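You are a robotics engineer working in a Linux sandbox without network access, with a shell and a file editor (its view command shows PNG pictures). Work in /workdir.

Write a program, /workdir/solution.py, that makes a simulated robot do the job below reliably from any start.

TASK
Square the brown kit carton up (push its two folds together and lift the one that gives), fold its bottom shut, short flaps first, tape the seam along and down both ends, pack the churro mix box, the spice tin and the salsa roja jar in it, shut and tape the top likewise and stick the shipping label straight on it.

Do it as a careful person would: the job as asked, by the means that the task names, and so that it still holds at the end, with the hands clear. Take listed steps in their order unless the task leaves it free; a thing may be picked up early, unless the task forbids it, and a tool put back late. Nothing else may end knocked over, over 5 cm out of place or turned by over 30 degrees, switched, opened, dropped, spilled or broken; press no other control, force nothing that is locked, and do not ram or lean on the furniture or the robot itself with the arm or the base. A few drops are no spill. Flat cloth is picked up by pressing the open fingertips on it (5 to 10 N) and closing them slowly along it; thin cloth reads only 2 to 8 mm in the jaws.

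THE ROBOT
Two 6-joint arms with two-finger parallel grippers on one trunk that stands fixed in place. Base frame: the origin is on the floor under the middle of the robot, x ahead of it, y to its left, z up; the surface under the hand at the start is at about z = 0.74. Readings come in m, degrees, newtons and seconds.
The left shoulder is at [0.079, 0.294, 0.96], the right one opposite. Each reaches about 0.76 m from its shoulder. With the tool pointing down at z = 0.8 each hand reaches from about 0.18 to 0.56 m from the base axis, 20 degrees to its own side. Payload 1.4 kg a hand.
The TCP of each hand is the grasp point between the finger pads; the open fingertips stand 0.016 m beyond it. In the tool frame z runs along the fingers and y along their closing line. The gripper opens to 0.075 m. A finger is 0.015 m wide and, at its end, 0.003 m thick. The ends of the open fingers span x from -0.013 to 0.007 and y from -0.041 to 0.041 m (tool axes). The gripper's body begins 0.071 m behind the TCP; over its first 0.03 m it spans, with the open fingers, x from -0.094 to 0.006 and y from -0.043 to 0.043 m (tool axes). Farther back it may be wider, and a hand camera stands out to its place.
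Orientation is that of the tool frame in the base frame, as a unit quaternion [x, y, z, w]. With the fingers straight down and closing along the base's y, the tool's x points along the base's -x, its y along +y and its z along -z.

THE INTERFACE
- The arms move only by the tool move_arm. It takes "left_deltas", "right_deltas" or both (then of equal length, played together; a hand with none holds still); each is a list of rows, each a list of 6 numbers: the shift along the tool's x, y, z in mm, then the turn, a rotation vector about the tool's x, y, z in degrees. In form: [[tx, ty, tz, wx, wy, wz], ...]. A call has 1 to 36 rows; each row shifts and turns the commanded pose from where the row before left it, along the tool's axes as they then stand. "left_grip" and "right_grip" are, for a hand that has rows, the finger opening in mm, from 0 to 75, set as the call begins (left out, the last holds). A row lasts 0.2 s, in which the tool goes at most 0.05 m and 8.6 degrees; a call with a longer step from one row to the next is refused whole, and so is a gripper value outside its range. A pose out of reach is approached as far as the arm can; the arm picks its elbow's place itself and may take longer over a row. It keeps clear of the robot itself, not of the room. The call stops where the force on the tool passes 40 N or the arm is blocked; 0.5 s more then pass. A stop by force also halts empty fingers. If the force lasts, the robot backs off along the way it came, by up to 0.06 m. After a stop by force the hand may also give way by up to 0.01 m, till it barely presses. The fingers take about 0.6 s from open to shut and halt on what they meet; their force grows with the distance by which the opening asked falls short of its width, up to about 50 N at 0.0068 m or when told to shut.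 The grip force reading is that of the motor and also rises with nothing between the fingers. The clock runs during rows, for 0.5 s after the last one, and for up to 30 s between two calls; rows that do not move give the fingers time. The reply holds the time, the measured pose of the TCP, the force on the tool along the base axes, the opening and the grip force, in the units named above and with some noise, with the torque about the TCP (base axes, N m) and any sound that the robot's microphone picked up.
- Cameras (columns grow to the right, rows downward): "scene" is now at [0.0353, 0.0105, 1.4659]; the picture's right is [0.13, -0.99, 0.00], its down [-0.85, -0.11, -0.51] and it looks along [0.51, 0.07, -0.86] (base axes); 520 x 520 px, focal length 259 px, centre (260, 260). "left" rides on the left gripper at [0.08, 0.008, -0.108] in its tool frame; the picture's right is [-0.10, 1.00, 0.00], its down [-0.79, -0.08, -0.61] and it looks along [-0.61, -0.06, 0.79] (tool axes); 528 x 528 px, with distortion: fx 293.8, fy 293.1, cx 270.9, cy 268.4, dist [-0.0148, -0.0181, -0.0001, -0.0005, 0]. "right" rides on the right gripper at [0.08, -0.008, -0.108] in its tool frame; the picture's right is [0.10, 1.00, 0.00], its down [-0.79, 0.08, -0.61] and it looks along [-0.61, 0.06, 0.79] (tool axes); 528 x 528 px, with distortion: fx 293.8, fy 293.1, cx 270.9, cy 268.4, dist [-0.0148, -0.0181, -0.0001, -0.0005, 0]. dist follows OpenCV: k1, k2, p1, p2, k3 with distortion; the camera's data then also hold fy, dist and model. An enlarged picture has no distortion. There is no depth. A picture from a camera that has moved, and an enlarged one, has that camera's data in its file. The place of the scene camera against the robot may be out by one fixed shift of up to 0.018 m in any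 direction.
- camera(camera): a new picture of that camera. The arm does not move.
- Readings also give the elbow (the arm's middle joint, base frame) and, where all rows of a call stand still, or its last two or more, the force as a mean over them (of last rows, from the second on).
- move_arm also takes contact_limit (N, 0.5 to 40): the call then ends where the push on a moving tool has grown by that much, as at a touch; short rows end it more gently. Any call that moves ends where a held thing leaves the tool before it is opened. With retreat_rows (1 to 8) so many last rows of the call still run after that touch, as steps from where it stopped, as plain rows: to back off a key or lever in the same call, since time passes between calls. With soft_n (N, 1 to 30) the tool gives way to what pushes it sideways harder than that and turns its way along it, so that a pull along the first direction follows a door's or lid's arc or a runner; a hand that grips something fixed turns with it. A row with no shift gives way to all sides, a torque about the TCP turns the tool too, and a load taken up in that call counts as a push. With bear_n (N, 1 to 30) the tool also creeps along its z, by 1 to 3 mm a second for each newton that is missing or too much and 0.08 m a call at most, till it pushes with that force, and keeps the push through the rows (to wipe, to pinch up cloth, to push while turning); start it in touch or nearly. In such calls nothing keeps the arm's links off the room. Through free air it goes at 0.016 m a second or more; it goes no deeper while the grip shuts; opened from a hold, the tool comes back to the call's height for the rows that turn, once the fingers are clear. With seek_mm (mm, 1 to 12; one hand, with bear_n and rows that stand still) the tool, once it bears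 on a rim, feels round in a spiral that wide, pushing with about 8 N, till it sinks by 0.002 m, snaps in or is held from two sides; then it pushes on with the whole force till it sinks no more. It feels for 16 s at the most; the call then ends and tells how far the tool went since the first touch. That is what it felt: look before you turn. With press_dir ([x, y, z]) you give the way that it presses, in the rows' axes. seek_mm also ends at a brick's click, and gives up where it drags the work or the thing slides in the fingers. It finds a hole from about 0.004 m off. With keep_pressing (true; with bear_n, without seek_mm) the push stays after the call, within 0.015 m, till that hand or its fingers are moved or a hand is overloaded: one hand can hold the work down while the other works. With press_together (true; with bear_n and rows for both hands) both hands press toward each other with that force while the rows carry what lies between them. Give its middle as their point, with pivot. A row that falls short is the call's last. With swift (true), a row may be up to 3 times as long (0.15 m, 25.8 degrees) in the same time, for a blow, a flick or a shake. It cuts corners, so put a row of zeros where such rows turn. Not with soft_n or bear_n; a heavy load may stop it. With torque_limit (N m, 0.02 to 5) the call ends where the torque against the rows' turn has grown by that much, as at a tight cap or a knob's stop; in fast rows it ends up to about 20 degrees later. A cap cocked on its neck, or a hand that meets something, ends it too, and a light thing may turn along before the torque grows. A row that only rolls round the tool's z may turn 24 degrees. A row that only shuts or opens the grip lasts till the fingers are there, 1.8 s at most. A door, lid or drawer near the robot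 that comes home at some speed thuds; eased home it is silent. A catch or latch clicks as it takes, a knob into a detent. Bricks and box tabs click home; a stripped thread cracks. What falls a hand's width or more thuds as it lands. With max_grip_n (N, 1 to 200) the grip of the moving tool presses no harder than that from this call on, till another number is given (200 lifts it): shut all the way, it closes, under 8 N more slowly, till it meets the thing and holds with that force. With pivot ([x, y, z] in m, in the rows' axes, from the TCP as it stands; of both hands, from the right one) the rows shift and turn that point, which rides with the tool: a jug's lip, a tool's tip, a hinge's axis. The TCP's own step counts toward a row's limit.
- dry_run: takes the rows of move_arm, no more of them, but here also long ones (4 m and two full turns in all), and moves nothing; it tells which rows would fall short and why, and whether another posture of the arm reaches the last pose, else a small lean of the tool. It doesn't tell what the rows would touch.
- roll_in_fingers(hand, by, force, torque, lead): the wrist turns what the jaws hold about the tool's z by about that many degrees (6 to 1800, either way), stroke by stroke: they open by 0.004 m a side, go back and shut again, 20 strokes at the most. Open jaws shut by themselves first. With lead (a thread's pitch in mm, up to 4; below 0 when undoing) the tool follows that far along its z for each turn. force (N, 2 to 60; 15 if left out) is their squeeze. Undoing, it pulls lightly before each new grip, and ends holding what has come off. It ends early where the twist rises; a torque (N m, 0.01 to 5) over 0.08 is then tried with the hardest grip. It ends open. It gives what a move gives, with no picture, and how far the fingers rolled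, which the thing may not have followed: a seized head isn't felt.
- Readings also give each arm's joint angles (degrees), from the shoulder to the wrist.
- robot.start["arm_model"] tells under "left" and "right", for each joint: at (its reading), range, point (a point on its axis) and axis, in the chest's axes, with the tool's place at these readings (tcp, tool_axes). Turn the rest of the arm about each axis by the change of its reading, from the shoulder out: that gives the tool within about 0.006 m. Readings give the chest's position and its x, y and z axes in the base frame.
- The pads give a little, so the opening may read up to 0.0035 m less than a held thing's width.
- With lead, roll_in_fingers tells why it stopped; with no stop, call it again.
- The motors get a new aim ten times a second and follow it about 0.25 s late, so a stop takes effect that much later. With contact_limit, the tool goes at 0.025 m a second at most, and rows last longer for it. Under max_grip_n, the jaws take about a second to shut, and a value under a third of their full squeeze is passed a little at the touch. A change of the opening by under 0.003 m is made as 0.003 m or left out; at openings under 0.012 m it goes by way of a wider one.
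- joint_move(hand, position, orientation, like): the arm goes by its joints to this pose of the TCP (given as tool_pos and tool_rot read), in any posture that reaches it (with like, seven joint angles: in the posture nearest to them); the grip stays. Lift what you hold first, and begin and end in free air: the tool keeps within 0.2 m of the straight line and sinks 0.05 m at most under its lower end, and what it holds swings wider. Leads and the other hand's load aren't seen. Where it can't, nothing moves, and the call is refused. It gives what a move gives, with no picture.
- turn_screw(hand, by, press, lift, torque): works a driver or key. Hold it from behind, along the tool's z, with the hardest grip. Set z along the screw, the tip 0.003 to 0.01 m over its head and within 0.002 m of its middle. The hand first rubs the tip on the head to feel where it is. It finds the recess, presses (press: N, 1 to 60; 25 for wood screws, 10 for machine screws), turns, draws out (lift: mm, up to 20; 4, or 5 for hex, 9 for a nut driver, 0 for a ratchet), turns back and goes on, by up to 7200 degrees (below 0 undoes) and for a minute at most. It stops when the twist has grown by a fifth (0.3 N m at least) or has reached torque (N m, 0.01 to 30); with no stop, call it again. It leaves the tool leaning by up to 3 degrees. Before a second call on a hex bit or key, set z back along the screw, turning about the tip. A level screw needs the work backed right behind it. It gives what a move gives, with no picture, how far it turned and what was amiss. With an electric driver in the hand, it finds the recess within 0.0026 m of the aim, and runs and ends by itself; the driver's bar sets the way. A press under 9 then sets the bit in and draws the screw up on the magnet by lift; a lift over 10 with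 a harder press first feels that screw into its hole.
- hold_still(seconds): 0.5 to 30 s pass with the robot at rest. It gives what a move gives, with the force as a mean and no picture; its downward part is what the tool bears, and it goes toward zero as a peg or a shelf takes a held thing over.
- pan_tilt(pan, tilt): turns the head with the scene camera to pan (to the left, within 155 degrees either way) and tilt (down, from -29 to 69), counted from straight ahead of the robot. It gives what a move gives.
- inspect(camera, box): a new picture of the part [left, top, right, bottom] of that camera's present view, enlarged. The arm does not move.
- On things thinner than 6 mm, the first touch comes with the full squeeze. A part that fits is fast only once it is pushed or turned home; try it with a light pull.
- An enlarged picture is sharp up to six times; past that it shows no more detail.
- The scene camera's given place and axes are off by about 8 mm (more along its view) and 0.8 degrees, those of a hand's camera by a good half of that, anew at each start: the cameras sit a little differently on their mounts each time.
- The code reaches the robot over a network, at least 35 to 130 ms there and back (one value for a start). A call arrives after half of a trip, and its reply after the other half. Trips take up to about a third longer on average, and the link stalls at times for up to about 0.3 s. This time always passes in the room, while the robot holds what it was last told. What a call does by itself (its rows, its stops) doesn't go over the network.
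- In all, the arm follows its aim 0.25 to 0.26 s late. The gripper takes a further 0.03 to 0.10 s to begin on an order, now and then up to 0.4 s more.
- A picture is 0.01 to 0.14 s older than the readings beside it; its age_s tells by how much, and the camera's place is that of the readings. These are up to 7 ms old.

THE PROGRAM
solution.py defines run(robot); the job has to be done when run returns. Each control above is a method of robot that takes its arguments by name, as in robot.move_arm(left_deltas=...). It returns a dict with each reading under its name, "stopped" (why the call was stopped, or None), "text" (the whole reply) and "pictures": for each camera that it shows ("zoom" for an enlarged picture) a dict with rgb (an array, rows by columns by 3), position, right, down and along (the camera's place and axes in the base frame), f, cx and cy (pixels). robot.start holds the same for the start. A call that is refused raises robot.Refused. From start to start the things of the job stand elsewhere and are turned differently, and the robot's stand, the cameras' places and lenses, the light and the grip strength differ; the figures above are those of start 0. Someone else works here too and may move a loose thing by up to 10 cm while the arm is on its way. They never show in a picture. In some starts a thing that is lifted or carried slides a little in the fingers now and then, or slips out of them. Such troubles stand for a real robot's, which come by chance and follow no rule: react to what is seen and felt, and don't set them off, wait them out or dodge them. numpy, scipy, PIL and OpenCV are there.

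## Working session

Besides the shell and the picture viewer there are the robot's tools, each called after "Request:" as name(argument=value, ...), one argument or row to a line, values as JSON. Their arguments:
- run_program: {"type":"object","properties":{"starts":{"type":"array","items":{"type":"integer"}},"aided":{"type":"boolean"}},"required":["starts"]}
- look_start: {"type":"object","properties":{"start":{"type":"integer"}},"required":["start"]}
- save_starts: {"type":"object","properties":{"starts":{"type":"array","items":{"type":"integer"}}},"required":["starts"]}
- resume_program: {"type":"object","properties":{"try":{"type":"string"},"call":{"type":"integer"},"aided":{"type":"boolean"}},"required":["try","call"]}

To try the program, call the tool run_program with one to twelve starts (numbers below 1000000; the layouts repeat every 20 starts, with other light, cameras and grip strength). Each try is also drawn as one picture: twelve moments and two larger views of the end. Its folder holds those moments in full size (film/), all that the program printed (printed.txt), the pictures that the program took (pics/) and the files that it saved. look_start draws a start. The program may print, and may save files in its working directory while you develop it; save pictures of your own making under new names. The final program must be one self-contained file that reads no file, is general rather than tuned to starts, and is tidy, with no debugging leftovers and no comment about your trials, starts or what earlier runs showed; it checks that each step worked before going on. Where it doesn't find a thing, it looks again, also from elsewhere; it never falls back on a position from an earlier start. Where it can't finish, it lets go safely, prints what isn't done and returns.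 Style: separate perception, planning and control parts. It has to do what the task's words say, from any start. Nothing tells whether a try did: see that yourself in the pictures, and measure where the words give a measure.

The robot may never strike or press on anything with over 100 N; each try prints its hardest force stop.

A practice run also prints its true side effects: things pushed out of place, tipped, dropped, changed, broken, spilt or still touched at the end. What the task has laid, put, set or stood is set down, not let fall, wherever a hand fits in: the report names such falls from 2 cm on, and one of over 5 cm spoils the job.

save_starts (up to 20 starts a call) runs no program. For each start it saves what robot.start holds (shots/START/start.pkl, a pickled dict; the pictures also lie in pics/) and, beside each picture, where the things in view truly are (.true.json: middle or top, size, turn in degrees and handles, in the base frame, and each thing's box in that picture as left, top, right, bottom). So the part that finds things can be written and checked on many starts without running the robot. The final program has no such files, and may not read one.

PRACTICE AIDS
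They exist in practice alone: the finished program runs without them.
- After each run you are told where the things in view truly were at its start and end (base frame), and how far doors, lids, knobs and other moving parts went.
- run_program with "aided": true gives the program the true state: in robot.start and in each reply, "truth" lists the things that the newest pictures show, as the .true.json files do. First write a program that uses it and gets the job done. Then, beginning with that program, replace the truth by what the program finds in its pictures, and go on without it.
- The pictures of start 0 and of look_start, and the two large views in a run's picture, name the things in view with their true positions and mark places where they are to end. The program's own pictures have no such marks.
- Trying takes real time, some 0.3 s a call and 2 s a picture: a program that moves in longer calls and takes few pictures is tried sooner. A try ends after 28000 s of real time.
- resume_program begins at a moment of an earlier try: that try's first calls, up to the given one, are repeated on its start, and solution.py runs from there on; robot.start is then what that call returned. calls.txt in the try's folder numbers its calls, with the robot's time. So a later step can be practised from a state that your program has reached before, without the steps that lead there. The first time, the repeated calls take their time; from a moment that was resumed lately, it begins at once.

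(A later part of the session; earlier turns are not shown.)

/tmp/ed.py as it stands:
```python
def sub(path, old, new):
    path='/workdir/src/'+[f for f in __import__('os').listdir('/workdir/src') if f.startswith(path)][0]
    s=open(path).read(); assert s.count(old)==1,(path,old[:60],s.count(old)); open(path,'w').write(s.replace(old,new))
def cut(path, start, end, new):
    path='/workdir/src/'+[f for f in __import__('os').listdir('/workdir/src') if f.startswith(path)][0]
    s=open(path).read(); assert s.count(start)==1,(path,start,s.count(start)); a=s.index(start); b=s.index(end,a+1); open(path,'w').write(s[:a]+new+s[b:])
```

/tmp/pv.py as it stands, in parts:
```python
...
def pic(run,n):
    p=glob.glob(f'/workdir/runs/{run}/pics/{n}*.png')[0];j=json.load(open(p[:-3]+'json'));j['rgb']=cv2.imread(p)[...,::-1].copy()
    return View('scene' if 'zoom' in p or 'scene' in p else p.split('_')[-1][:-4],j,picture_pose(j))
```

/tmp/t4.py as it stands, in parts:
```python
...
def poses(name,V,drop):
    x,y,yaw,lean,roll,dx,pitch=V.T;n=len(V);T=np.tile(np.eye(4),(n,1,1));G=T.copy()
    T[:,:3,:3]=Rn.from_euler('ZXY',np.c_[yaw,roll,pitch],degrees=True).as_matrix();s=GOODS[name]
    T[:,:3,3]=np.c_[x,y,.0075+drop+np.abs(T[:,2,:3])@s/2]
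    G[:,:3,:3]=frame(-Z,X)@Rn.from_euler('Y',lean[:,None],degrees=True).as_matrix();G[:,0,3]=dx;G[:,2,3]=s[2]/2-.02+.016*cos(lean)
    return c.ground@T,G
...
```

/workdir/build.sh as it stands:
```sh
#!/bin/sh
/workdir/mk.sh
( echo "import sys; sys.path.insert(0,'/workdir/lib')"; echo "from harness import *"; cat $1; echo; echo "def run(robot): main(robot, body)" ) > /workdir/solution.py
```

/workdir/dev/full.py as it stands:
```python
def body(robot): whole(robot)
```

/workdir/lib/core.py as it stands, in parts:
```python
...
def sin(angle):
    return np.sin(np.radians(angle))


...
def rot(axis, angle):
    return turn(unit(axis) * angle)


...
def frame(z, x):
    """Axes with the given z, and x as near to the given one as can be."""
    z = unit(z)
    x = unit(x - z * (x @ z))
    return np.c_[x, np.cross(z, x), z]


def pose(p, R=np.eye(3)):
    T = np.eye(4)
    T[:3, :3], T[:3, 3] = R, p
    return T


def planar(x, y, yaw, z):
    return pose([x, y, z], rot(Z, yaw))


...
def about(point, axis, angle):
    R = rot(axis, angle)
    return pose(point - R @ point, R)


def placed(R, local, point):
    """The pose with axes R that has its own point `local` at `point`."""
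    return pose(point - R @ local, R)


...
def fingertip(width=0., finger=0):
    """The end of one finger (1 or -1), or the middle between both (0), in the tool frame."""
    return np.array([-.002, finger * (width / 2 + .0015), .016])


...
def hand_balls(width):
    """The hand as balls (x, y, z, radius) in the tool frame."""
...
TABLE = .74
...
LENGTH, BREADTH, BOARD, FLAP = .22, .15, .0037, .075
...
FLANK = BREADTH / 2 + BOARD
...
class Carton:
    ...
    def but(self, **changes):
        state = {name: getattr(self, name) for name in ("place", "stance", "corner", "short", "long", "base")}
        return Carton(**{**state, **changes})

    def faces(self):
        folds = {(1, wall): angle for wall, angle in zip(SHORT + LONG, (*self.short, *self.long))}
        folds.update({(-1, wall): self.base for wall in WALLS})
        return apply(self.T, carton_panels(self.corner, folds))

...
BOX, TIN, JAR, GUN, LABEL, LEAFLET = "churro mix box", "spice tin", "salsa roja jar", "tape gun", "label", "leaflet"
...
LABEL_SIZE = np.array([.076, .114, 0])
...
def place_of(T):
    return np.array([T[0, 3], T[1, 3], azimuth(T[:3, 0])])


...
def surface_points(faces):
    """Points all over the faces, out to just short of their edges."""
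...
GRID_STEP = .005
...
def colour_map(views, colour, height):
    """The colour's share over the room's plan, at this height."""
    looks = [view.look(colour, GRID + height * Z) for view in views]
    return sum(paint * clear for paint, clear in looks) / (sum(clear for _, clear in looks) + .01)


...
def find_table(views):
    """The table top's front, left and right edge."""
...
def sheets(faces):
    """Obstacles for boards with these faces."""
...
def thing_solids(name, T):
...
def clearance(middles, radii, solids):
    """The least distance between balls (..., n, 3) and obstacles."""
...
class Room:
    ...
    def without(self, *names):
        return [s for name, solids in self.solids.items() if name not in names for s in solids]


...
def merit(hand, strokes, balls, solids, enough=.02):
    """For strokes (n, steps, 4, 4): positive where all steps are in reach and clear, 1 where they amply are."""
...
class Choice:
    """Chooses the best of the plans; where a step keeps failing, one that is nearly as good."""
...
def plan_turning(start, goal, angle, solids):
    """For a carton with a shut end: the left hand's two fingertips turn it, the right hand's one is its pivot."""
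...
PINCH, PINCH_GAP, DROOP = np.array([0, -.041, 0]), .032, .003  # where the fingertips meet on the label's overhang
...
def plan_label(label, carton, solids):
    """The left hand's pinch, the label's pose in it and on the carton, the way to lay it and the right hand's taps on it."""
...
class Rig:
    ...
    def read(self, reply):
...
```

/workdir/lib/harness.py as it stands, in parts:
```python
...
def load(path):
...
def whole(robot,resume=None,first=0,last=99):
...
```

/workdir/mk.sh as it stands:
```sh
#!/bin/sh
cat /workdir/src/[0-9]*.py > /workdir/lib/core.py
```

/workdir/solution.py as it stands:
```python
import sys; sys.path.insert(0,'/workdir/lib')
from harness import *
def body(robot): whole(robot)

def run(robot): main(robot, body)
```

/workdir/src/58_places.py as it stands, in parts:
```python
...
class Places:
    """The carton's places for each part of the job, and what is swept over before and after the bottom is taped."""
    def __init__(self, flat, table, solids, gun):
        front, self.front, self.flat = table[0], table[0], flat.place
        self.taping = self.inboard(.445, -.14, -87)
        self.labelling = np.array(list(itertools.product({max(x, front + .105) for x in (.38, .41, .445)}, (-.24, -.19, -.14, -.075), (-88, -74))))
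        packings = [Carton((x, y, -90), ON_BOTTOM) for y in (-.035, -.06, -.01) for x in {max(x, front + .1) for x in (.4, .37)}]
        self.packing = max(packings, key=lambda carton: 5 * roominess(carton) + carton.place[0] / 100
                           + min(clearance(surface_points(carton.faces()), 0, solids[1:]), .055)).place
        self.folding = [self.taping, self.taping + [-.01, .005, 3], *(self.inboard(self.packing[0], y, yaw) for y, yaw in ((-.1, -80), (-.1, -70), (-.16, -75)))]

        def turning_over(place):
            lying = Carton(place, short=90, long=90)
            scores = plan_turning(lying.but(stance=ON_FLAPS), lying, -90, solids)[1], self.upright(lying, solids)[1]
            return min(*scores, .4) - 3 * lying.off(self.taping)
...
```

```bash
cd /workdir; cat /tmp/pv.py; ls runs/070_start65/pics | head -8; ls runs | grep -E "start(5|25|45|65)$"; grep -n "def find_table" -A32 src/35_find.py; cat /tmp/mont.py; grep -h "table\|flat\|slide_flat" runs/0*_start25/log.txt runs/0*_start45/log.txt runs/0*_start5/log.txt 2>/dev/null | cut -c1-150 | head
```

```text
import sys,json,glob; sys.path.insert(0,'/workdir/lib')
from core import *
np.set_printoptions(precision=3,suppress=True,linewidth=200)
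def pic(run,n):
    p=glob.glob(f'/workdir/runs/{run}/pics/{n}*.png')[0];j=json.load(open(p[:-3]+'json'));j['rgb']=cv2.imread(p)[...,::-1].copy()
    return View('scene' if 'zoom' in p or 'scene' in p else p.split('_')[-1][:-4],j,picture_pose(j))
000_left.json
000_left.png
000_right.json
000_right.png
000_scene.json
000_scene.png
002_scene.json
002_scene.png
020_start5
021_start5
035_start5
048_start5
049_start5
057_start5
059_start5
063_start5
064_start5
065_start5
070_start65
172:def find_table(views):
173-    """The table top's front, left and right edge."""
174-    wood = colour_map(views, "wood", TABLE) > .5
175-    rows, columns = np.flatnonzero(wood.sum(1) > .3 / GRID_STEP), np.flatnonzero(wood.sum(0) > .15 / GRID_STEP)
176-    if not len(rows) or not len(columns):
177-        raise Failure("the table is not to be seen")
178-    return GRID[rows[0], 0, 0], GRID[0, columns[-1], 1], GRID[0, columns[0], 1]
179-
180-
181-def find_leaflet(views, behind):
182-    """The place of the foot of the leaflet that leans behind the given point; x runs along the foot."""
183-    xs, half = np.linspace(-1, 1, 25), LEAFLET_SIZE[0] / 2
184-    sheet = [(x * (half - .005), h * sin(LEAFLET_LEAN), TABLE + h * cos(LEAFLET_LEAN)) for x in xs for h in (.006, .015, .03)]
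185-    table = [(x * half, -d, TABLE) for x in xs for d in (.006, .018)]
186-    table += [(side * (half + d), y, TABLE) for side in (-1, 1) for d in (.01, .025, .04) for y in (0, .01, .02)]
187-    wanted = np.arange(len(sheet) + len(table)) < len(sheet)
188-    probes = [(view, np.array(sheet + table), wanted) for view in views]
189-    return search_place(probes, "white", (behind[0] + .3, behind[1], -90), (.17, .25, 30), 6, 1500)
190-
191-
192-def on_table(table):
193-    front, left, right = table
194-    return lambda x, y: (x > front - .02) & (x < front + .55) & (y > right) & (y < left + .02)
195-
196-
197-def around(T, distance):
198-    return lambda x, y: np.hypot(x - T[0, 3], y - T[1, 3]) < distance
199-
200-
201-def whereabouts(name, carton, table):
202-    """Where a thing is looked for at first: the tape gun right of the carton, the rest left of it."""
203-    front, left, right = table
204-    return on_table((front, carton[1], right) if name == GUN else (front, left, carton[1] - .1))
import sys,cv2,numpy as np,glob
d=sys.argv[1];names=sys.argv[2:];S=330 if len(names)>6 else 430
ims=[]
for n in names:
    p=(glob.glob(f'/workdir/runs/{d}/pics/{n}*.png')+glob.glob(f'/workdir/runs/{d}/film/{n}*.png')+glob.glob(f'/workdir/runs/{d}/{n}*.png'))[0]
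    im=cv2.imread(p);k=S/max(im.shape[:2]);im=cv2.resize(im,None,fx=k,fy=k,interpolation=cv2.INTER_AREA);o=np.zeros((S,S,3),np.uint8);o[:im.shape[0],:im.shape[1]]=im[:S,:S]
    cv2.putText(o,p.split('/')[-1][:-4],(4,16),0,.55,(0,255,255),2);ims.append(o)
c=4 if len(names)>6 else 3;ims+=[0*ims[0]]*(-len(ims)%c)
cv2.imwrite('/workdir/m.png',np.vstack([np.hstack(ims[k:k+c]) for k in range(0,len(ims),c)]))
[64 93s]  see slide_flat/expect_carton 0.81 lying [515 -214 -65] c2 [0 0 0 0] err [-4 1 -0] c2 [0 -0 0 0]
[69 100s]  see square_up/slide_flat 0.82 lying [435 -117 -64] c2 [0 0 0 0] err [-3 1 -0] c2 [0 -0 0 0]
[71 104s]  see slide_flat/expect_carton 0.82 lying [435 -117 -64] c2 [0 0 0 0] err [-3 1 -0] c2 [0 -0 0 0]
[76 110s]  see square_up/slide_flat 0.81 lying [420 -108 -68] c2 [0 0 0 0] err [-2 1 -1] c2 [0 -0 0 0]
[78 113s]  see slide_flat/expect_carton 0.78 lying [420 -108 -68] c2 [0 0 0 0] err [-2 1 -1] c2 [0 -0 0 0]
[83 120s]  see square_up/slide_flat 0.80 lying [420 -106 -68] c2 [0 0 0 0] err [-2 2 -0] c2 [0 -0 0 0]
[85 123s]  see slide_flat/expect_carton 0.75 lying [420 -106 -68] c2 [0 0 0 0] err [-2 2 -0] c2 [0 -0 0 0]
[90 130s]  see square_up/slide_flat 0.78 lying [420 -106 -68] c2 [0 0 0 0] err [-2 1 -0] c2 [0 -0 0 0]
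[90 130s] FAIL _run_module_as_main/_run_code/whole/square_up the flat carton does not come to its place
[94 136s]  see slide_flat/expect_carton 0.78 lying [420 -106 -68] c2 [0 0 0 0] err [-2 1 -0] c2 [0 -0 0 0]
```

```bash
cd /workdir; ls runs/070_start65/pics | grep png | head -8; ls runs/065_start5/pics | grep png | head -8; python - <<'EOF'
exec(open('/tmp/pv.py').read())
import os
for run in ('070_start65','065_start5','070_start68','070_start71','070_start62','070_start60'):
    z=sorted(p.split('/')[-1] for p in glob.glob(f'/workdir/runs/{run}/pics/*zoom.png'))[:3]
    vs=[pic(run,n[:3]) for n in z]
    print(run,z,np.array(find_table(vs)))
    if run in('070_start65','065_start5'):
        w=colour_map(vs,"wood",TABLE);cv2.imwrite(f'/tmp/w{run}.png',(np.clip(w,0,1)*255).astype(np.uint8)[::-1,::-1])
a=[cv2.resize(cv2.imread(f),(500,400)) for f in ['/workdir/runs/070_start65/pics/000_scene.png','/tmp/w070_start65.png']]
b=[cv2.resize(cv2.imread(f),(500,400)) for f in ['/workdir/runs/065_start5/pics/000_scene.png','/tmp/w065_start5.png']]
cv2.imwrite('/workdir/m.png',np.vstack([np.hstack(a),np.hstack(b)]))
EOF
```

```text
000_left.png
000_right.png
000_scene.png
002_scene.png
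004_zoom.png
005_zoom.png
006_zoom.png
009_left.png
000_left.png
000_right.png
000_scene.png
002_zoom.png
003_zoom.png
004_zoom.png
007_left.png
008_right.png
070_start65 ['004_zoom.png', '005_zoom.png', '006_zoom.png'] [ 0.295  0.33  -0.895]
065_start5 ['002_zoom.png', '003_zoom.png', '004_zoom.png'] [ 0.37   0.29  -0.955]
070_start68 ['004_zoom.png', '005_zoom.png', '006_zoom.png'] [ 0.28   0.25  -0.955]
070_start71 ['002_zoom.png', '003_zoom.png', '004_zoom.png'] [ 0.31   0.315 -0.89 ]
070_start62 ['004_zoom.png', '005_zoom.png', '006_zoom.png'] [ 0.3    0.375 -0.92 ]
070_start60 ['004_zoom.png', '005_zoom.png', '006_zoom.png'] [ 0.215  0.5   -0.75 ]
```

View /workdir/m.png

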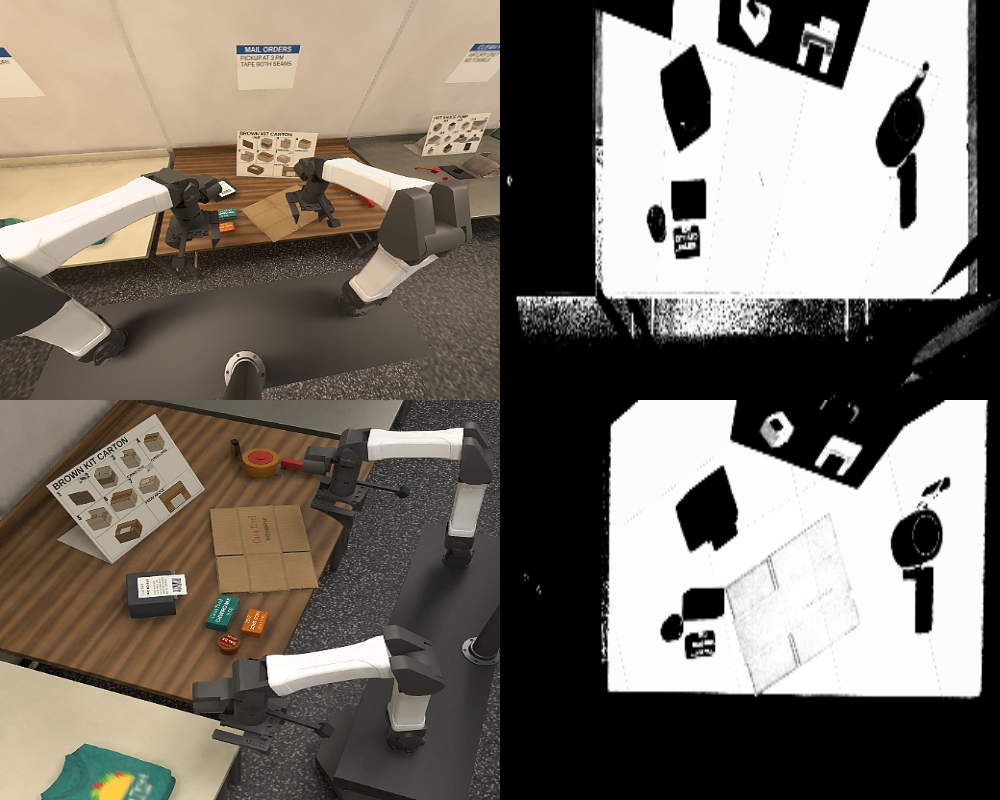

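```bash
cd /workdir; grep -n "def colour_map" -A16 src/*.py | cut -c1-170; grep -n "wood" src/*.py | cut -c1-200; grep -n "^GRID" src/*.py; cat > /tmp/tab.py <<'EOF'
exec(open('/tmp/pv.py').read())
import os,re,pickle
runs={}
for d in sorted(glob.glob('/workdir/runs/0[67]*_start*')):
    s=int(d.split('start')[1]);z=sorted(p.split('/')[-1] for p in glob.glob(d+'/pics/*zoom.png'))[:3]
    if len(z)==3 and int(z[2][:3])<8 and int(z[2][:3])-int(z[0][:3])==2: runs[s]=(d.split('/')[-1],z)
maps={}
for s,(run,z) in sorted(runs.items(),key=lambda kv:(kv[0]%20,kv[0])):
    vs=[pic(run,n[:3]) for n in z];maps[s]=colour_map(vs,"wood",TABLE).astype(np.float16);print(s%20,s,np.array(find_table(vs)))
pickle.dump(maps,open('/tmp/maps.pkl','wb'))
EOF
python /tmp/tab.py
```

```text
src/30_vision.py:287:def colour_map(views, colour, height):
src/30_vision.py-288-    """The colour's share over the room's plan, at this height."""
src/30_vision.py-289-    looks = [view.look(colour, GRID + height * Z) for view in views]
src/30_vision.py-290-    return sum(paint * clear for paint, clear in looks) / (sum(clear for _, clear in looks) + .01)
src/30_vision.py-291-
src/30_vision.py-292-
src/30_vision.py-293-def peaks(plan, size, count):
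src/30_vision.py-294-    """Where patches of about this size stand out most."""
src/30_vision.py-295-    n = round(size / GRID_STEP) // 2 * 2 + 1
src/30_vision.py-296-    score = cv2.blur(plan, (n, n)) - cv2.blur(plan, (3 * n, 3 * n))
src/30_vision.py-297-    found = []
src/30_vision.py-298-    for _ in range(count):
src/30_vision.py-299-        i, j = np.unravel_index(score.argmax(), score.shape)
src/30_vision.py-300-        if score[i, j] > .08:
src/30_vision.py-301-            found.append(GRID[i, j, :2])
src/30_vision.py-302-        cv2.circle(score, (int(j), int(i)), n, -1, -1)
src/30_vision.py-303-    return found
src/30_vision.py:85:        if colour == "wood":
src/30_vision.py:107:        wood = np.percentile(hue[brown > .9], 25) if (brown > .9).any() else 0
src/30_vision.py:108:        return brown * ramp(hue - wood, .02, .06)
src/35_find.py:174:    wood = colour_map(views, "wood", TABLE) > .5
src/35_find.py:175:    rows, columns = np.flatnonzero(wood.sum(1) > .3 / GRID_STEP), np.flatnonzero(wood.sum(0) > .15 / GRID_STEP)
src/30_vision.py:283:GRID_STEP = .005
src/30_vision.py:284:GRID = np.stack(np.meshgrid(np.arange(.15, 1., GRID_STEP), np.arange(-1., .65, GRID_STEP), [0.], indexing="ij"), -1)[:, :, 0]
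0 20 [ 0.225  0.495 -0.715]
0 40 [ 0.27   0.455 -0.78 ]
0 60 [ 0.215  0.5   -0.75 ]
1 21 [ 0.325  0.41  -0.83 ]
1 61 [ 0.305  0.38  -0.795]
2 2 [ 0.325  0.375 -0.87 ]
2 22 [ 0.29   0.335 -0.88 ]
2 62 [ 0.3    0.375 -0.92 ]
3 23 [ 0.22   0.355 -0.885]
3 63 [ 0.21   0.325 -0.88 ]
4 4 [ 0.225  0.495 -0.69 ]
4 24 [ 0.205  0.505 -0.765]
4 44 [ 0.21   0.495 -0.7  ]
5 5 [ 0.37   0.29  -0.955]
5 65 [ 0.295  0.33  -0.895]
6 6 [ 0.36  0.38 -0.87]
6 46 [ 0.355  0.36  -0.85 ]
7 7 [ 0.285  0.445 -0.78 ]
7 67 [ 0.245  0.43  -0.76 ]
8 28 [ 0.26   0.255 -0.985]
8 48 [ 0.245  0.265 -1.   ]
8 68 [ 0.28   0.25  -0.955]
9 9 [ 0.265  0.365 -0.865]
9 49 [ 0.27   0.335 -0.885]
10 10 [ 0.2    0.455 -0.765]
10 50 [ 0.22   0.445 -0.78 ]
11 31 [ 0.3    0.295 -0.905]
11 51 [ 0.26   0.315 -0.965]
11 71 [ 0.31   0.315 -0.89 ]
12 32 [ 0.27   0.395 -0.835]
12 52 [ 0.265  0.355 -0.875]
13 13 [ 0.26  0.44 -0.79]
13 53 [ 0.275  0.445 -0.76 ]
14 14 [ 0.325  0.365 -0.885]
14 34 [ 0.33   0.385 -0.85 ]
14 74 [ 0.31  0.34 -0.87]
15 35 [ 0.26  0.43 -0.76]
15 55 [ 0.27   0.435 -0.74 ]
16 36 [ 0.355  0.445 -0.78 ]
16 76 [ 0.36   0.45  -0.755]
17 17 [ 0.305  0.505 -0.73 ]
17 37 [ 0.31  0.52 -0.71]
17 77 [ 0.32   0.485 -0.74 ]
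18 38 [ 0.285  0.32  -0.89 ]
18 58 [ 0.265  0.29  -0.93 ]
18 78 [ 0.28   0.305 -0.97 ]
19 19 [ 0.215  0.49  -0.735]
19 39 [ 0.22   0.43  -0.785]
19 59 [ 0.205  0.435 -0.755]
```

```bash
cd /workdir; sed -n 78,110p src/30_vision.py; python - <<'EOF'
import pickle,cv2,numpy as np
maps=pickle.load(open('/tmp/maps.pkl','rb'));ims=[]
for s,m in maps.items():
    m=m.astype(np.float32);im=cv2.cvtColor((np.clip(m,0,1)*255).astype(np.uint8)[::-1,::-1].copy(),cv2.COLOR_GRAY2BGR)
    w=m>.5
    old=np.flatnonzero(w.sum(1)>60)[0]
    solid=cv2.morphologyEx((m>.8).astype(np.uint8),cv2.MORPH_OPEN,np.ones((5,9),np.uint8))
    c=solid.sum(1);new=np.flatnonzero(c>.5*c.max())[0]
    cc=solid.sum(0);cols=np.flatnonzero(cc>30);oc=np.flatnonzero(w.sum(0)>30)
    if abs(new-old)>1 or abs(cols[0]-oc[0])>2 or abs(cols[-1]-oc[-1])>2: print(s,.15+.005*old,round(.15+.005*new,3),(cols[[0,-1]]-oc[[0,-1]])*5)
    cv2.line(im,(0,169-old),(40,169-old),(0,0,255),2);cv2.line(im,(40,169-new),(80,169-new),(0,255,0),2)
    cv2.putText(im,str(s),(2,20),0,.7,(0,255,255),2);ims.append(cv2.resize(im,(220,114),interpolation=cv2.INTER_AREA))
ims+=[0*ims[0]]*(-len(ims)%6)
cv2.imwrite('/workdir/m.png',np.vstack([np.hstack(ims[k:k+6]) for k in range(0,len(ims),6)]))
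EOF
```

```text
            self.paints[colour] = self.mix(colour).astype(np.float32)
        return self.paints[colour]

    def mix(self, colour):
        green, blue = self.green, self.blue
        if colour == "brown":
            return ramp(green, -.08, -.16) * ramp(green, -.6, -.5) * ramp(blue, -.14, -.22) * ramp(blue, -.75, -.6)
        if colour == "wood":
            return self.paint("brown") * ramp(green, -.17, -.23)
        if colour == "orange":
            return ramp(green, -.45, -.65) * ramp(blue, -.6, -.9)
        if colour == "red":
            return ramp(green, -.55, -.85) * ramp(blue, -.75, -.5)
        if colour == "crimson":
            return closed(ramp(green - .8 * blue, -.2, -.45) * ramp(green, -.4, -.6))
        if colour == "tape":
            return ramp(blue, -.6, -.75)
        if colour == "warm":
            return closed(np.maximum(ramp(green, -.43, -.7), ramp(blue, -.54, -.8)))
        if colour == "warm lump":
            return rounded(grown(self.paint("warm"), closed(ramp(green, -.39, -.47))))
        if colour == "teal":
            return rounded(closed(ramp(green, -.1, .3)))
        brown = self.paint("brown") * self.clear
        level = np.median(self.light[brown > .9]) if (brown > .9).any() else 4.5
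        if colour == "white":
            raw = ramp(self.light - level, -.3, .7) * ramp(green + blue, -.6, -.4)
            return cv2.morphologyEx(raw, cv2.MORPH_CLOSE, np.ones((9, 9)))
        hue = cv2.GaussianBlur(self.hue(), (0, 0), 1.5)
        wood = np.percentile(hue[brown > .9], 25) if (brown > .9).any() else 0
        return brown * ramp(hue - wood, .02, .06)

    def hue(self):
60 0.215 0.225 [ 30 -15]
62 0.3 0.305 [ 30 -20]
23 0.22 0.225 [ 25 -20]
24 0.205 0.21 [ 30 -15]
65 0.295 0.365 [  0 -20]
6 0.36 0.365 [ 25 -25]
48 0.245 0.265 [  0 -20]
51 0.26 0.3 [ 25 -25]
32 0.27 0.295 [  0 -25]
14 0.325 0.33 [  0 -30]
34 0.32999999999999996 0.335 [  0 -25]
17 0.305 0.315 [ 5 -5]
78 0.28 0.285 [  0 -20]
```

View /workdir/m.png

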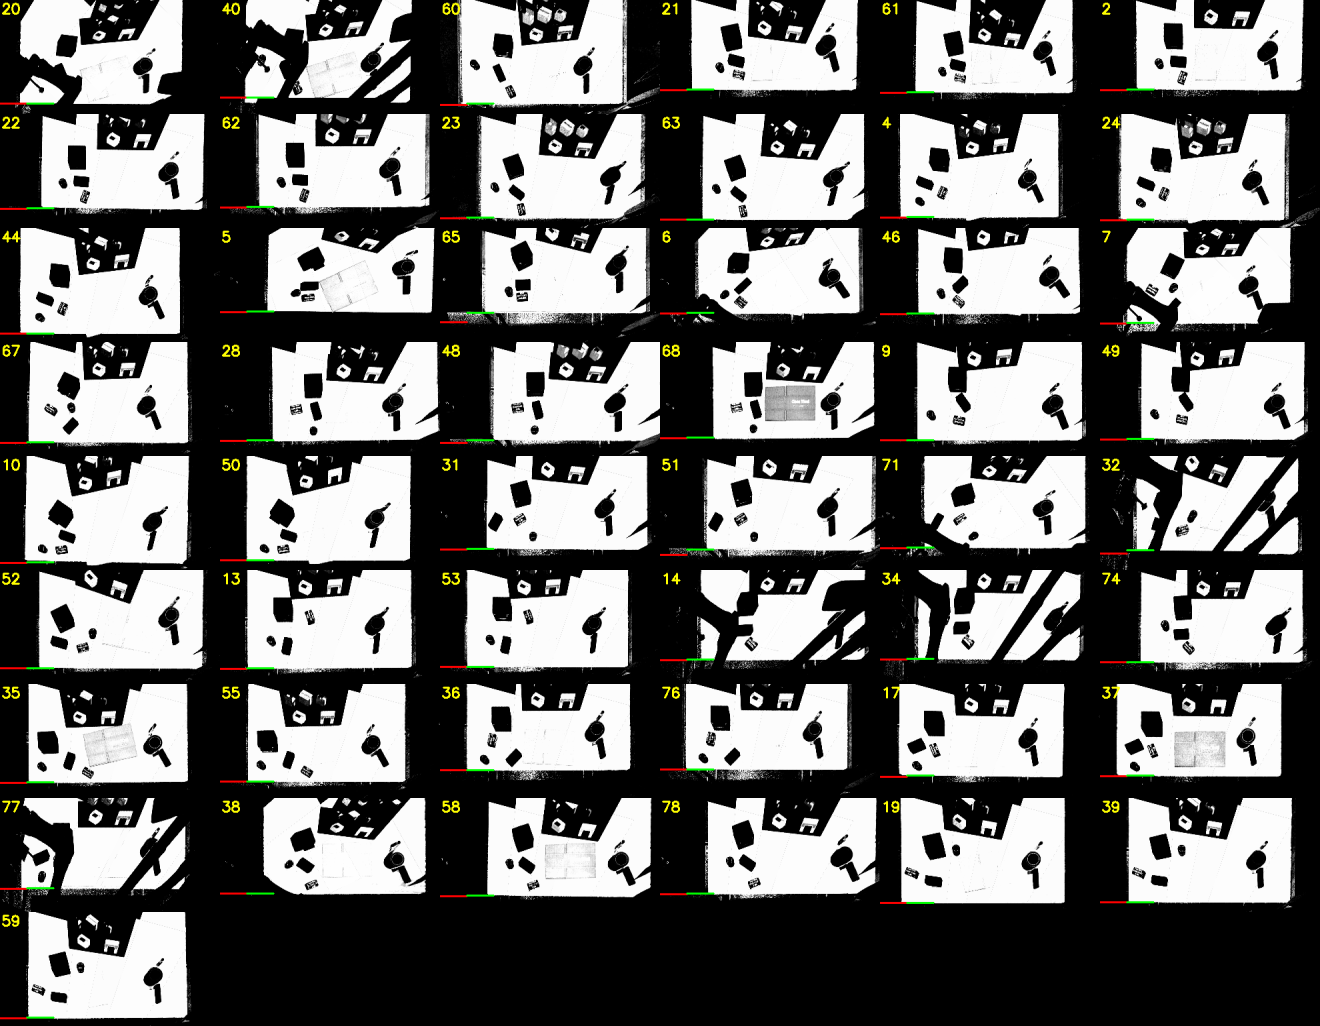

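```bash
cd /workdir; cat > /tmp/e3.py <<'EOF'
exec(open('/tmp/ed.py').read())
sub('35','''    """The table top's front, left and right edge."""
    wood = colour_map(views, "wood", TABLE) > .5
''','''    """The table top's front, left and right edge; in warm light, specks of the floor have its colour too."""
    wood = cv2.morphologyEx(np.uint8(colour_map(views, "wood", TABLE) > .75), cv2.MORPH_OPEN, np.ones((5, 9), np.uint8))
''')
sub('35','wood.sum(1) > .3 / GRID_STEP','wood.sum(1) > .35 / GRID_STEP')
EOF
python /tmp/e3.py; ./mk.sh; python /tmp/tab.py | awk '{printf "%s  ", $0} NR%3==0{print ""}'; N=30 PAT='^==|FAIL|Error|core.py' ./dd 5 8
```

```text
0 20 [ 0.225  0.49  -0.715]  0 40 [ 0.27   0.455 -0.78 ]  0 60 [ 0.22   0.485 -0.72 ]  
1 21 [ 0.33  0.41 -0.83]  1 61 [ 0.31   0.375 -0.795]  2 2 [ 0.33  0.37 -0.87]  
2 22 [ 0.29   0.335 -0.88 ]  2 62 [ 0.305  0.355 -0.89 ]  3 23 [ 0.22   0.335 -0.86 ]  
3 63 [ 0.21   0.325 -0.88 ]  4 4 [ 0.225  0.495 -0.69 ]  4 24 [ 0.21  0.49 -0.74]  
4 44 [ 0.21  0.49 -0.7 ]  5 5 [ 0.37   0.285 -0.95 ]  5 65 [ 0.365  0.31  -0.895]  
6 6 [ 0.36   0.355 -0.845]  6 46 [ 0.36   0.355 -0.845]  7 7 [ 0.29   0.44  -0.775]  
7 67 [ 0.25  0.43 -0.76]  8 28 [ 0.265  0.25  -0.985]  8 48 [ 0.265  0.245 -1.   ]  
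8 68 [ 0.28   0.245 -0.955]  9 9 [ 0.265  0.365 -0.865]  9 49 [ 0.275  0.335 -0.88 ]  
10 10 [ 0.2    0.455 -0.765]  10 50 [ 0.22   0.445 -0.78 ]  11 31 [ 0.305  0.295 -0.905]  
11 51 [ 0.295  0.29  -0.94 ]  11 71 [ 0.315  0.31  -0.89 ]  12 32 [ 0.29   0.37  -0.835]  
12 52 [ 0.265  0.35  -0.87 ]  13 13 [ 0.265  0.44  -0.785]  13 53 [ 0.275  0.44  -0.76 ]  
14 14 [ 0.33   0.335 -0.885]  14 34 [ 0.33  0.36 -0.85]  14 74 [ 0.31  0.34 -0.87]  
15 35 [ 0.265  0.43  -0.755]  15 55 [ 0.27   0.435 -0.74 ]  16 36 [ 0.355  0.445 -0.775]  
16 76 [ 0.36   0.45  -0.755]  17 17 [ 0.31  0.5  -0.73]  17 37 [ 0.31  0.52 -0.71]  
17 77 [ 0.325  0.485 -0.74 ]  18 38 [ 0.285  0.315 -0.89 ]  18 58 [ 0.265  0.285 -0.93 ]  
18 78 [ 0.285  0.285 -0.97 ]  19 19 [ 0.215  0.485 -0.735]  19 39 [ 0.22   0.43  -0.785]  
19 59 [ 0.205  0.43  -0.75 ]  == 5
[735 1150s] FAIL whole/stick_label/lay_label/planned there is no way to stick the label on
[739 1152s] FAIL whole/stick_label/lay_label/planned there is no way to stick the label on
[742 1156s] FAIL whole/stick_label/lay_label/planned there is no way to stick the label on
[745 1160s] FAIL whole/stick_label/lay_label/planned there is no way to stick the label on
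[748 1165s] FAIL whole/stick_label/lay_label/planned there is no way to stick the label on
[751 1169s] FAIL whole/stick_label/lay_label/planned there is no way to stick the label on
[754 1173s] FAIL whole/stick_label/lay_label/planned there is no way to stick the label on
  File "/workdir/lib/core.py", line 3436, in stick_label
  File "/workdir/lib/core.py", line 3409, in lay_label
  File "/workdir/lib/core.py", line 2398, in planned
== time 1200 cpu 191 pics 156 beyond []
== 8
== time 1247 cpu 217 pics 151 beyond []
```

```bash
cd /workdir; sed -n 75,125p src/56_packing.py; grep -A14 "DONE 8" /tmp/d5.txt | cut -c1-130; cat > /tmp/l5.py <<'EOF'
import sys,pickle;sys.path.insert(0,'/workdir/lib')
from core import *
np.set_printoptions(precision=3,suppress=True,linewidth=200)
job=pickle.load(open('/tmp/dry/start5/ck_8.pkl','rb'))[0];self=job
print(job.table,job.carton.place,place_of(job.poses[LABEL]),place_of(job.poses[GUN]),place_of(job.homes[GUN]))
for place in [job.carton.place,*job.places.labelling]:
    goal, solids = self.carton.but(place=place), self.room.without("carton")
    room = clearance(surface_points(goal.faces()), .02, solids[1:] + thing_solids(GUN, self.homes[GUN]))
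    print(place,'%.2f %.2f %.2f'%(plan_label(self.poses[LABEL], goal, self.room.without(LABEL, "carton"))[1], plan_turning(self.carton, goal, 0, solids)[1] + .5, 40 * room))
EOF
python /tmp/l5.py
```

```text
def plan_packing_way(carton, name, grip, beside):
    """Tool poses from the carton's floor up to above its flaps."""
    low, high = np.array(SLOTS[name])
    values, way = np.mean(SLOTS[name], 0)[None], []
    for rise, play in ((0, 0), (.022, 1), (.05, 1), (.08, 1), (.115, 1), (.15, .5), (.19, 0)):
        def score(trials):
            room = packing_room(carton, name, in_carton(carton, name, trials, FLOOR + rise), grip, beside)
            return np.minimum(room, .025) - np.abs(trials - values[:, None]) @ [.02, .02, 2e-5, 2e-5, 2e-5]

        values = improve(score, values, low, high, count=50)[0]
        way.append(in_carton(carton, name, values[0], FLOOR + rise) @ grip)
        low, high = values[0] + play * np.outer([-1, 1], [.012, .014, 6, 9, 4])
    return np.array(way)


PINCH, PINCH_GAP, DROOP = np.array([0, -.041, 0]), .032, .003  # where the fingertips meet on the label's overhang
TAPPING = 7.


def plan_label(label, carton, solids):
    """The left hand's pinch, the label's pose in it and on the carton, the way to lay it and the right hand's taps on it."""
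    boards = sheets(carton.faces())
    styles = np.array(list(itertools.product(range(-60, 61, 15), (-1, 1), (0, 10, 20, 30))))
    flat = np.array([placed(rot(Z, yaw) @ frame(Y, side * X), fingertip(), PINCH + .02 * sin(yaw) * X) for yaw, side, _ in styles])
    pinches = flat @ np.array([about(fingertip(), X, -side * pitch) for _, side, pitch in styles])
    strokes = label @ np.stack([pinches @ pose(-.045 * Z), pinches, pose(.07 * Z) @ pinches], 1)
    merits = np.minimum(*(merit(LEFT, strokes, hand_balls(PINCH_GAP), *obstacles) for obstacles in ((solids, .005), (boards, .03))))
    picks = graded(merits, np.abs(styles) @ [.004, 0, .012])
    best = -9, None
    for side, tilt in itertools.product((-1, 1), (28, 35, 42)):
        spot = carton.lid @ planar(0, side * (FLANK - LABEL_SIZE[0] / 2 - .009), -90, BOARD)
        arc = [spot @ pose([0, ahead, up]) @ about(PINCH, X, -tilt) for ahead, up in ((.025, .11), (.025, .07), (.009, .04), (0, .011))]
        layings = np.array(arc) @ flat[:, None]
        scores = graded(np.minimum(merit(LEFT, layings, hand_balls(.008), solids + boards, .004), picks + 1), tilt / 100 - picks)
        k = scores.argmax()
        if scores[k] > best[0]:
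            best = scores[k], (pinches[k], inv(flat[k]), spot, layings[k])
    if best[1] is None:
        return None, -9
    spot, laying = best[1][2:]
    styles = np.array(list(itertools.product((0, 15, 30, 45), (-1, 1))))
    axes = np.array([carton.lid[:3, :3] @ rot(Y, lean) @ frame(-Z, side * X) for lean, side in styles])
    taps = at_tips(axes[:, None], apply(spot, [(0, y, 0) for y in np.linspace(.046, -.046, 5)]))
    merits = touching(RIGHT, approached(taps, .03 * Z), [boards], solids, .056)
    room = apart(arm_balls(RIGHT, inverse(RIGHT, taps[:, 0])[0], hand_balls(.04)), arm_balls(LEFT, inverse(LEFT, laying[-1])[0], hand_balls(0)))
    taps, score = pick(taps, np.minimum(merits, room / .03 - .3), styles[:, 0] / 150)
    return (*best[1], taps), min(best[0], score)
[726 1134s] DONE 8 shutting and taping its top
[729 1141s]  see turn/expect_carton 0.67 on its sh [472 -138 -90] c81 [90 90 90 90] err False c0 [- - - -]
[733 1147s]  see shift/turn 0.70 on its sh [475 -190 -74] c80 [90 90 90 90] err False c0 [- - - -]
[735 1150s]  confirm label True [702 5 -63] None
[735 1150s] FAIL whole/stick_label/lay_label/planned there is no way to stick the label on
At 1150 s, sticking the label on: there is no way to stick the label on. Trying again.
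[738 1152s]  see whole/recover 0.70 on its sh [475 -190 -75] c79 [90 90 90 90] err False c0 [- - - -]
[739 1152s]  confirm label True [702 5 -63] None
[739 1152s] FAIL whole/stick_label/lay_label/planned there is no way to stick the label on
At 1152 s, sticking the label on: there is no way to stick the label on. Trying again.
[741 1156s]  see whole/recover 0.71 on its sh [474 -190 -75] c79 [90 90 90 90] err False c0 [- - - -]
[742 1156s]  confirm label True [702 5 -63] None
[742 1156s] FAIL whole/stick_label/lay_label/planned there is no way to stick the label on
At 1156 s, sticking the label on: there is no way to stick the label on. Trying again.
[744 1160s]  see whole/recover 0.68 on its sh [474 -190 -76] c78 [90 90 90 90] err False c0 [- - - -]
(np.float64(0.3700000000000002), np.float64(0.29000000000000115), np.float64(-0.945)) [  0.472  -0.138 -89.783] [  0.701   0.004 -63.806] [ 0.49  -0.548 46.907] [ 0.556 -0.716 -2.892]
[  0.472  -0.138 -89.783] -9.00 1.02 2.79
[  0.475  -0.24  -88.   ] -9.00 1.02 0.20
[  0.475  -0.24  -74.   ] -9.00 0.56 0.60
[  0.475  -0.19  -88.   ] -9.00 1.02 2.17
[  0.475  -0.19  -74.   ] -0.00 0.85 2.42
[  0.475  -0.14  -88.   ] -9.00 0.90 2.81
[  0.475  -0.14  -74.   ] -9.00 0.82 3.91
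[  0.475  -0.075 -88.   ] -9.00 0.82 2.54
[  0.475  -0.075 -74.   ] -9.00 0.82 3.16
```

```bash
cd /workdir; cat > /tmp/l5.py <<'EOF'
import sys,pickle;sys.path.insert(0,'/workdir/lib')
from core import *
np.set_printoptions(precision=2,suppress=True,linewidth=200)
job=pickle.load(open('/tmp/dry/start5/ck_8.pkl','rb'))[0];self=job;label=job.poses[LABEL];solids=job.room.without(LABEL,'carton')
def parts(carton):
    boards = sheets(carton.faces())
    styles = np.array(list(itertools.product(range(-60, 61, 15), (-1, 1), (0, 10, 20, 30))))
    flat = np.array([placed(rot(Z, yaw) @ frame(Y, side * X), fingertip(), PINCH + .02 * sin(yaw) * X) for yaw, side, _ in styles])
    pinches = flat @ np.array([about(fingertip(), X, -side * pitch) for _, side, pitch in styles])
    strokes = label @ np.stack([pinches @ pose(-.045 * Z), pinches, pose(.07 * Z) @ pinches], 1)
    m1,m2=(merit(LEFT, strokes, hand_balls(PINCH_GAP), *obstacles) for obstacles in ((solids, .005), (boards, .03)))
    L=[]
    for side, tilt in itertools.product((-1, 1), (28, 35, 42)):
        spot = carton.lid @ planar(0, side * (FLANK - LABEL_SIZE[0] / 2 - .009), -90, BOARD)
        arc = [spot @ pose([0, ahead, up]) @ about(PINCH, X, -tilt) for ahead, up in ((.025, .11), (.025, .07), (.009, .04), (0, .011))]
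        L.append(merit(LEFT, np.array(arc) @ flat[:, None], hand_balls(.008), solids + boards, .004))
    L=np.max(L,0);p=np.minimum(m1,m2)
    return m1.max(),p.max(),L.max(),np.minimum(p,L).max(),styles[m1>0]
print(parts(job.carton)[-1].tolist())
for x in (.455,.475):
  for y in (-.24,-.19,-.14,-.075):
    for yaw in (-88,-74,-62):
        c=job.carton.but(place=(x,y,yaw),corner=90);s=job.room.without('carton')
        print(x,y,yaw,np.array(parts(c)[:4]),'%.2f %.2f'%(plan_label(label,c,solids)[1],plan_turning(job.carton,c,0,s)[1]))
EOF
python /tmp/l5.py
```

```text
[[-60, -1, 0], [-60, -1, 10], [-60, -1, 20], [-60, -1, 30], [-45, -1, 0], [-45, -1, 10], [-45, -1, 20], [-45, -1, 30], [-45, 1, 20], [-45, 1, 30], [-30, -1, 0], [-30, -1, 10], [-30, -1, 20], [-30, -1, 30], [-30, 1, 0], [-30, 1, 10], [-30, 1, 20], [-30, 1, 30], [-15, -1, 0], [-15, -1, 10], [-15, -1, 20], [-15, 1, 0], [-15, 1, 10], [-15, 1, 20], [0, 1, 0]]
0.455 -0.24 -88 [ 1.    1.    0.74 -0.09] -9.00 0.52
0.455 -0.24 -74 [1.   1.   0.92 0.26] 0.19 0.13
0.455 -0.24 -62 [1.   1.   0.92 0.52] 0.98 -0.13
0.455 -0.19 -88 [ 1.    1.    0.92 -0.05] -9.00 0.35
0.455 -0.19 -74 [1.   1.   0.92 0.19] 0.25 0.32
0.455 -0.19 -62 [1.   1.   0.92 0.52] 0.29 0.05
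0.455 -0.14 -88 [ 1.    0.46  0.92 -0.09] -9.00 0.35
0.455 -0.14 -74 [ 1.    0.66  0.92 -0.09] -9.00 0.32
0.455 -0.14 -62 [1.   0.77 0.92 0.01] -0.47 0.04
0.455 -0.075 -88 [ 1.    0.18  0.92 -0.09] -9.00 0.32
0.455 -0.075 -74 [ 1.    0.36  0.92 -0.09] -9.00 0.32
0.455 -0.075 -62 [ 1.    0.36  0.92 -0.01] -9.00 0.04
0.475 -0.24 -88 [ 1.    1.    0.73 -0.09] -9.00 0.52
0.475 -0.24 -74 [ 1.    1.    0.88 -0.09] -9.00 0.06
0.475 -0.24 -62 [1.   1.   0.92 0.52] 0.62 -9.00
0.475 -0.19 -88 [ 1.    1.    0.74 -0.09] -9.00 0.52
0.475 -0.19 -74 [1.   1.   0.92 0.18] 0.15 0.35
0.475 -0.19 -62 [1.   1.   0.92 0.18] 0.24 0.13
0.475 -0.14 -88 [ 1.    0.36  0.92 -0.09] -9.00 0.40
0.475 -0.14 -74 [ 1.    0.38  0.92 -0.09] -9.00 0.32
0.475 -0.14 -62 [ 1.    0.44  0.92 -0.09] -9.00 0.10
0.475 -0.075 -88 [ 1.   -0.09  0.92 -0.09] -9.00 0.32
0.475 -0.075 -74 [ 1.    0.03  0.92 -0.09] -9.00 0.32
0.475 -0.075 -62 [ 1.    0.36  0.92 -0.09] -9.00 0.06
```

```bash
cd /workdir; cat > /tmp/e4.py <<'EOF'
exec(open('/tmp/ed.py').read())
sub('58','''        self.labelling = np.array(list(itertools.product({max(x, front + .105) for x in (.38, .41, .445)}, (-.24, -.19, -.14, -.075), (-88, -74))))
''','''        ranges = {max(x, front + .09) for x in (.38, .41, .445)}, (-.24, -.19, -.14, -.075), (-88, -74, -63)
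        self.labelling = np.array(list(itertools.product(*ranges)))
''')
EOF
python /tmp/e4.py; cp /tmp/dry/start5/ck_8.pkl /tmp/ck5_8.pkl; cat > dev/r5.py <<'EOF'
def body(robot):
    import pickle
    j,n,t=pickle.load(open('/tmp/ck5_8.pkl','rb'));front=j.table[0]
    j.places.labelling=np.array(list(itertools.product({max(x, front + .09) for x in (.38, .41, .445)}, (-.24, -.19, -.14, -.075), (-88, -74, -63))));j.carton=j.carton.but(corner=90)
    pickle.dump((j,n,t),open('/tmp/ck5_8b.pkl','wb'));whole(robot,'/tmp/ck5_8b.pkl',9)
EOF
SCRIPT=dev/r5.py N=30 PAT='^==|FAIL|Error|core.py|see|DONE' ./dd 5
```

```text
== 5
[729 7s]  see turn/expect_carton 0.63 on its sh [472 -136 -90] c88 [90 90 90 90] err False c0 [- - - -]
[733 14s]  see shift/turn 0.74 on its sh [460 -240 -63] c89 [90 90 90 90] err False c0 [- - - -]
[747 40s]  see lay_label/expect_carton 0.74 on its sh [460 -240 -64] c88 [90 90 90 90] err False c0 [- - - -]
[765 81s]  see whole/stick_label 0.71 on its sh [461 -240 -64] c88 [90 90 90 90] err False c0 [- - - -]
[766 81s] DONE 9 sticking the label on
[780 96s] DONE 10 putting the tape gun back
== time 101 cpu 13 pics 14 beyond []
```

```bash
cd /workdir; ./build.sh dev/full.py; rm -rf /tmp/src_071; cp -r src /tmp/src_071
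df -h /workdir | tail -1; du -sh runs
```

```text
/dev/vda        252G   15G   68G  18% /
13G	runs
```

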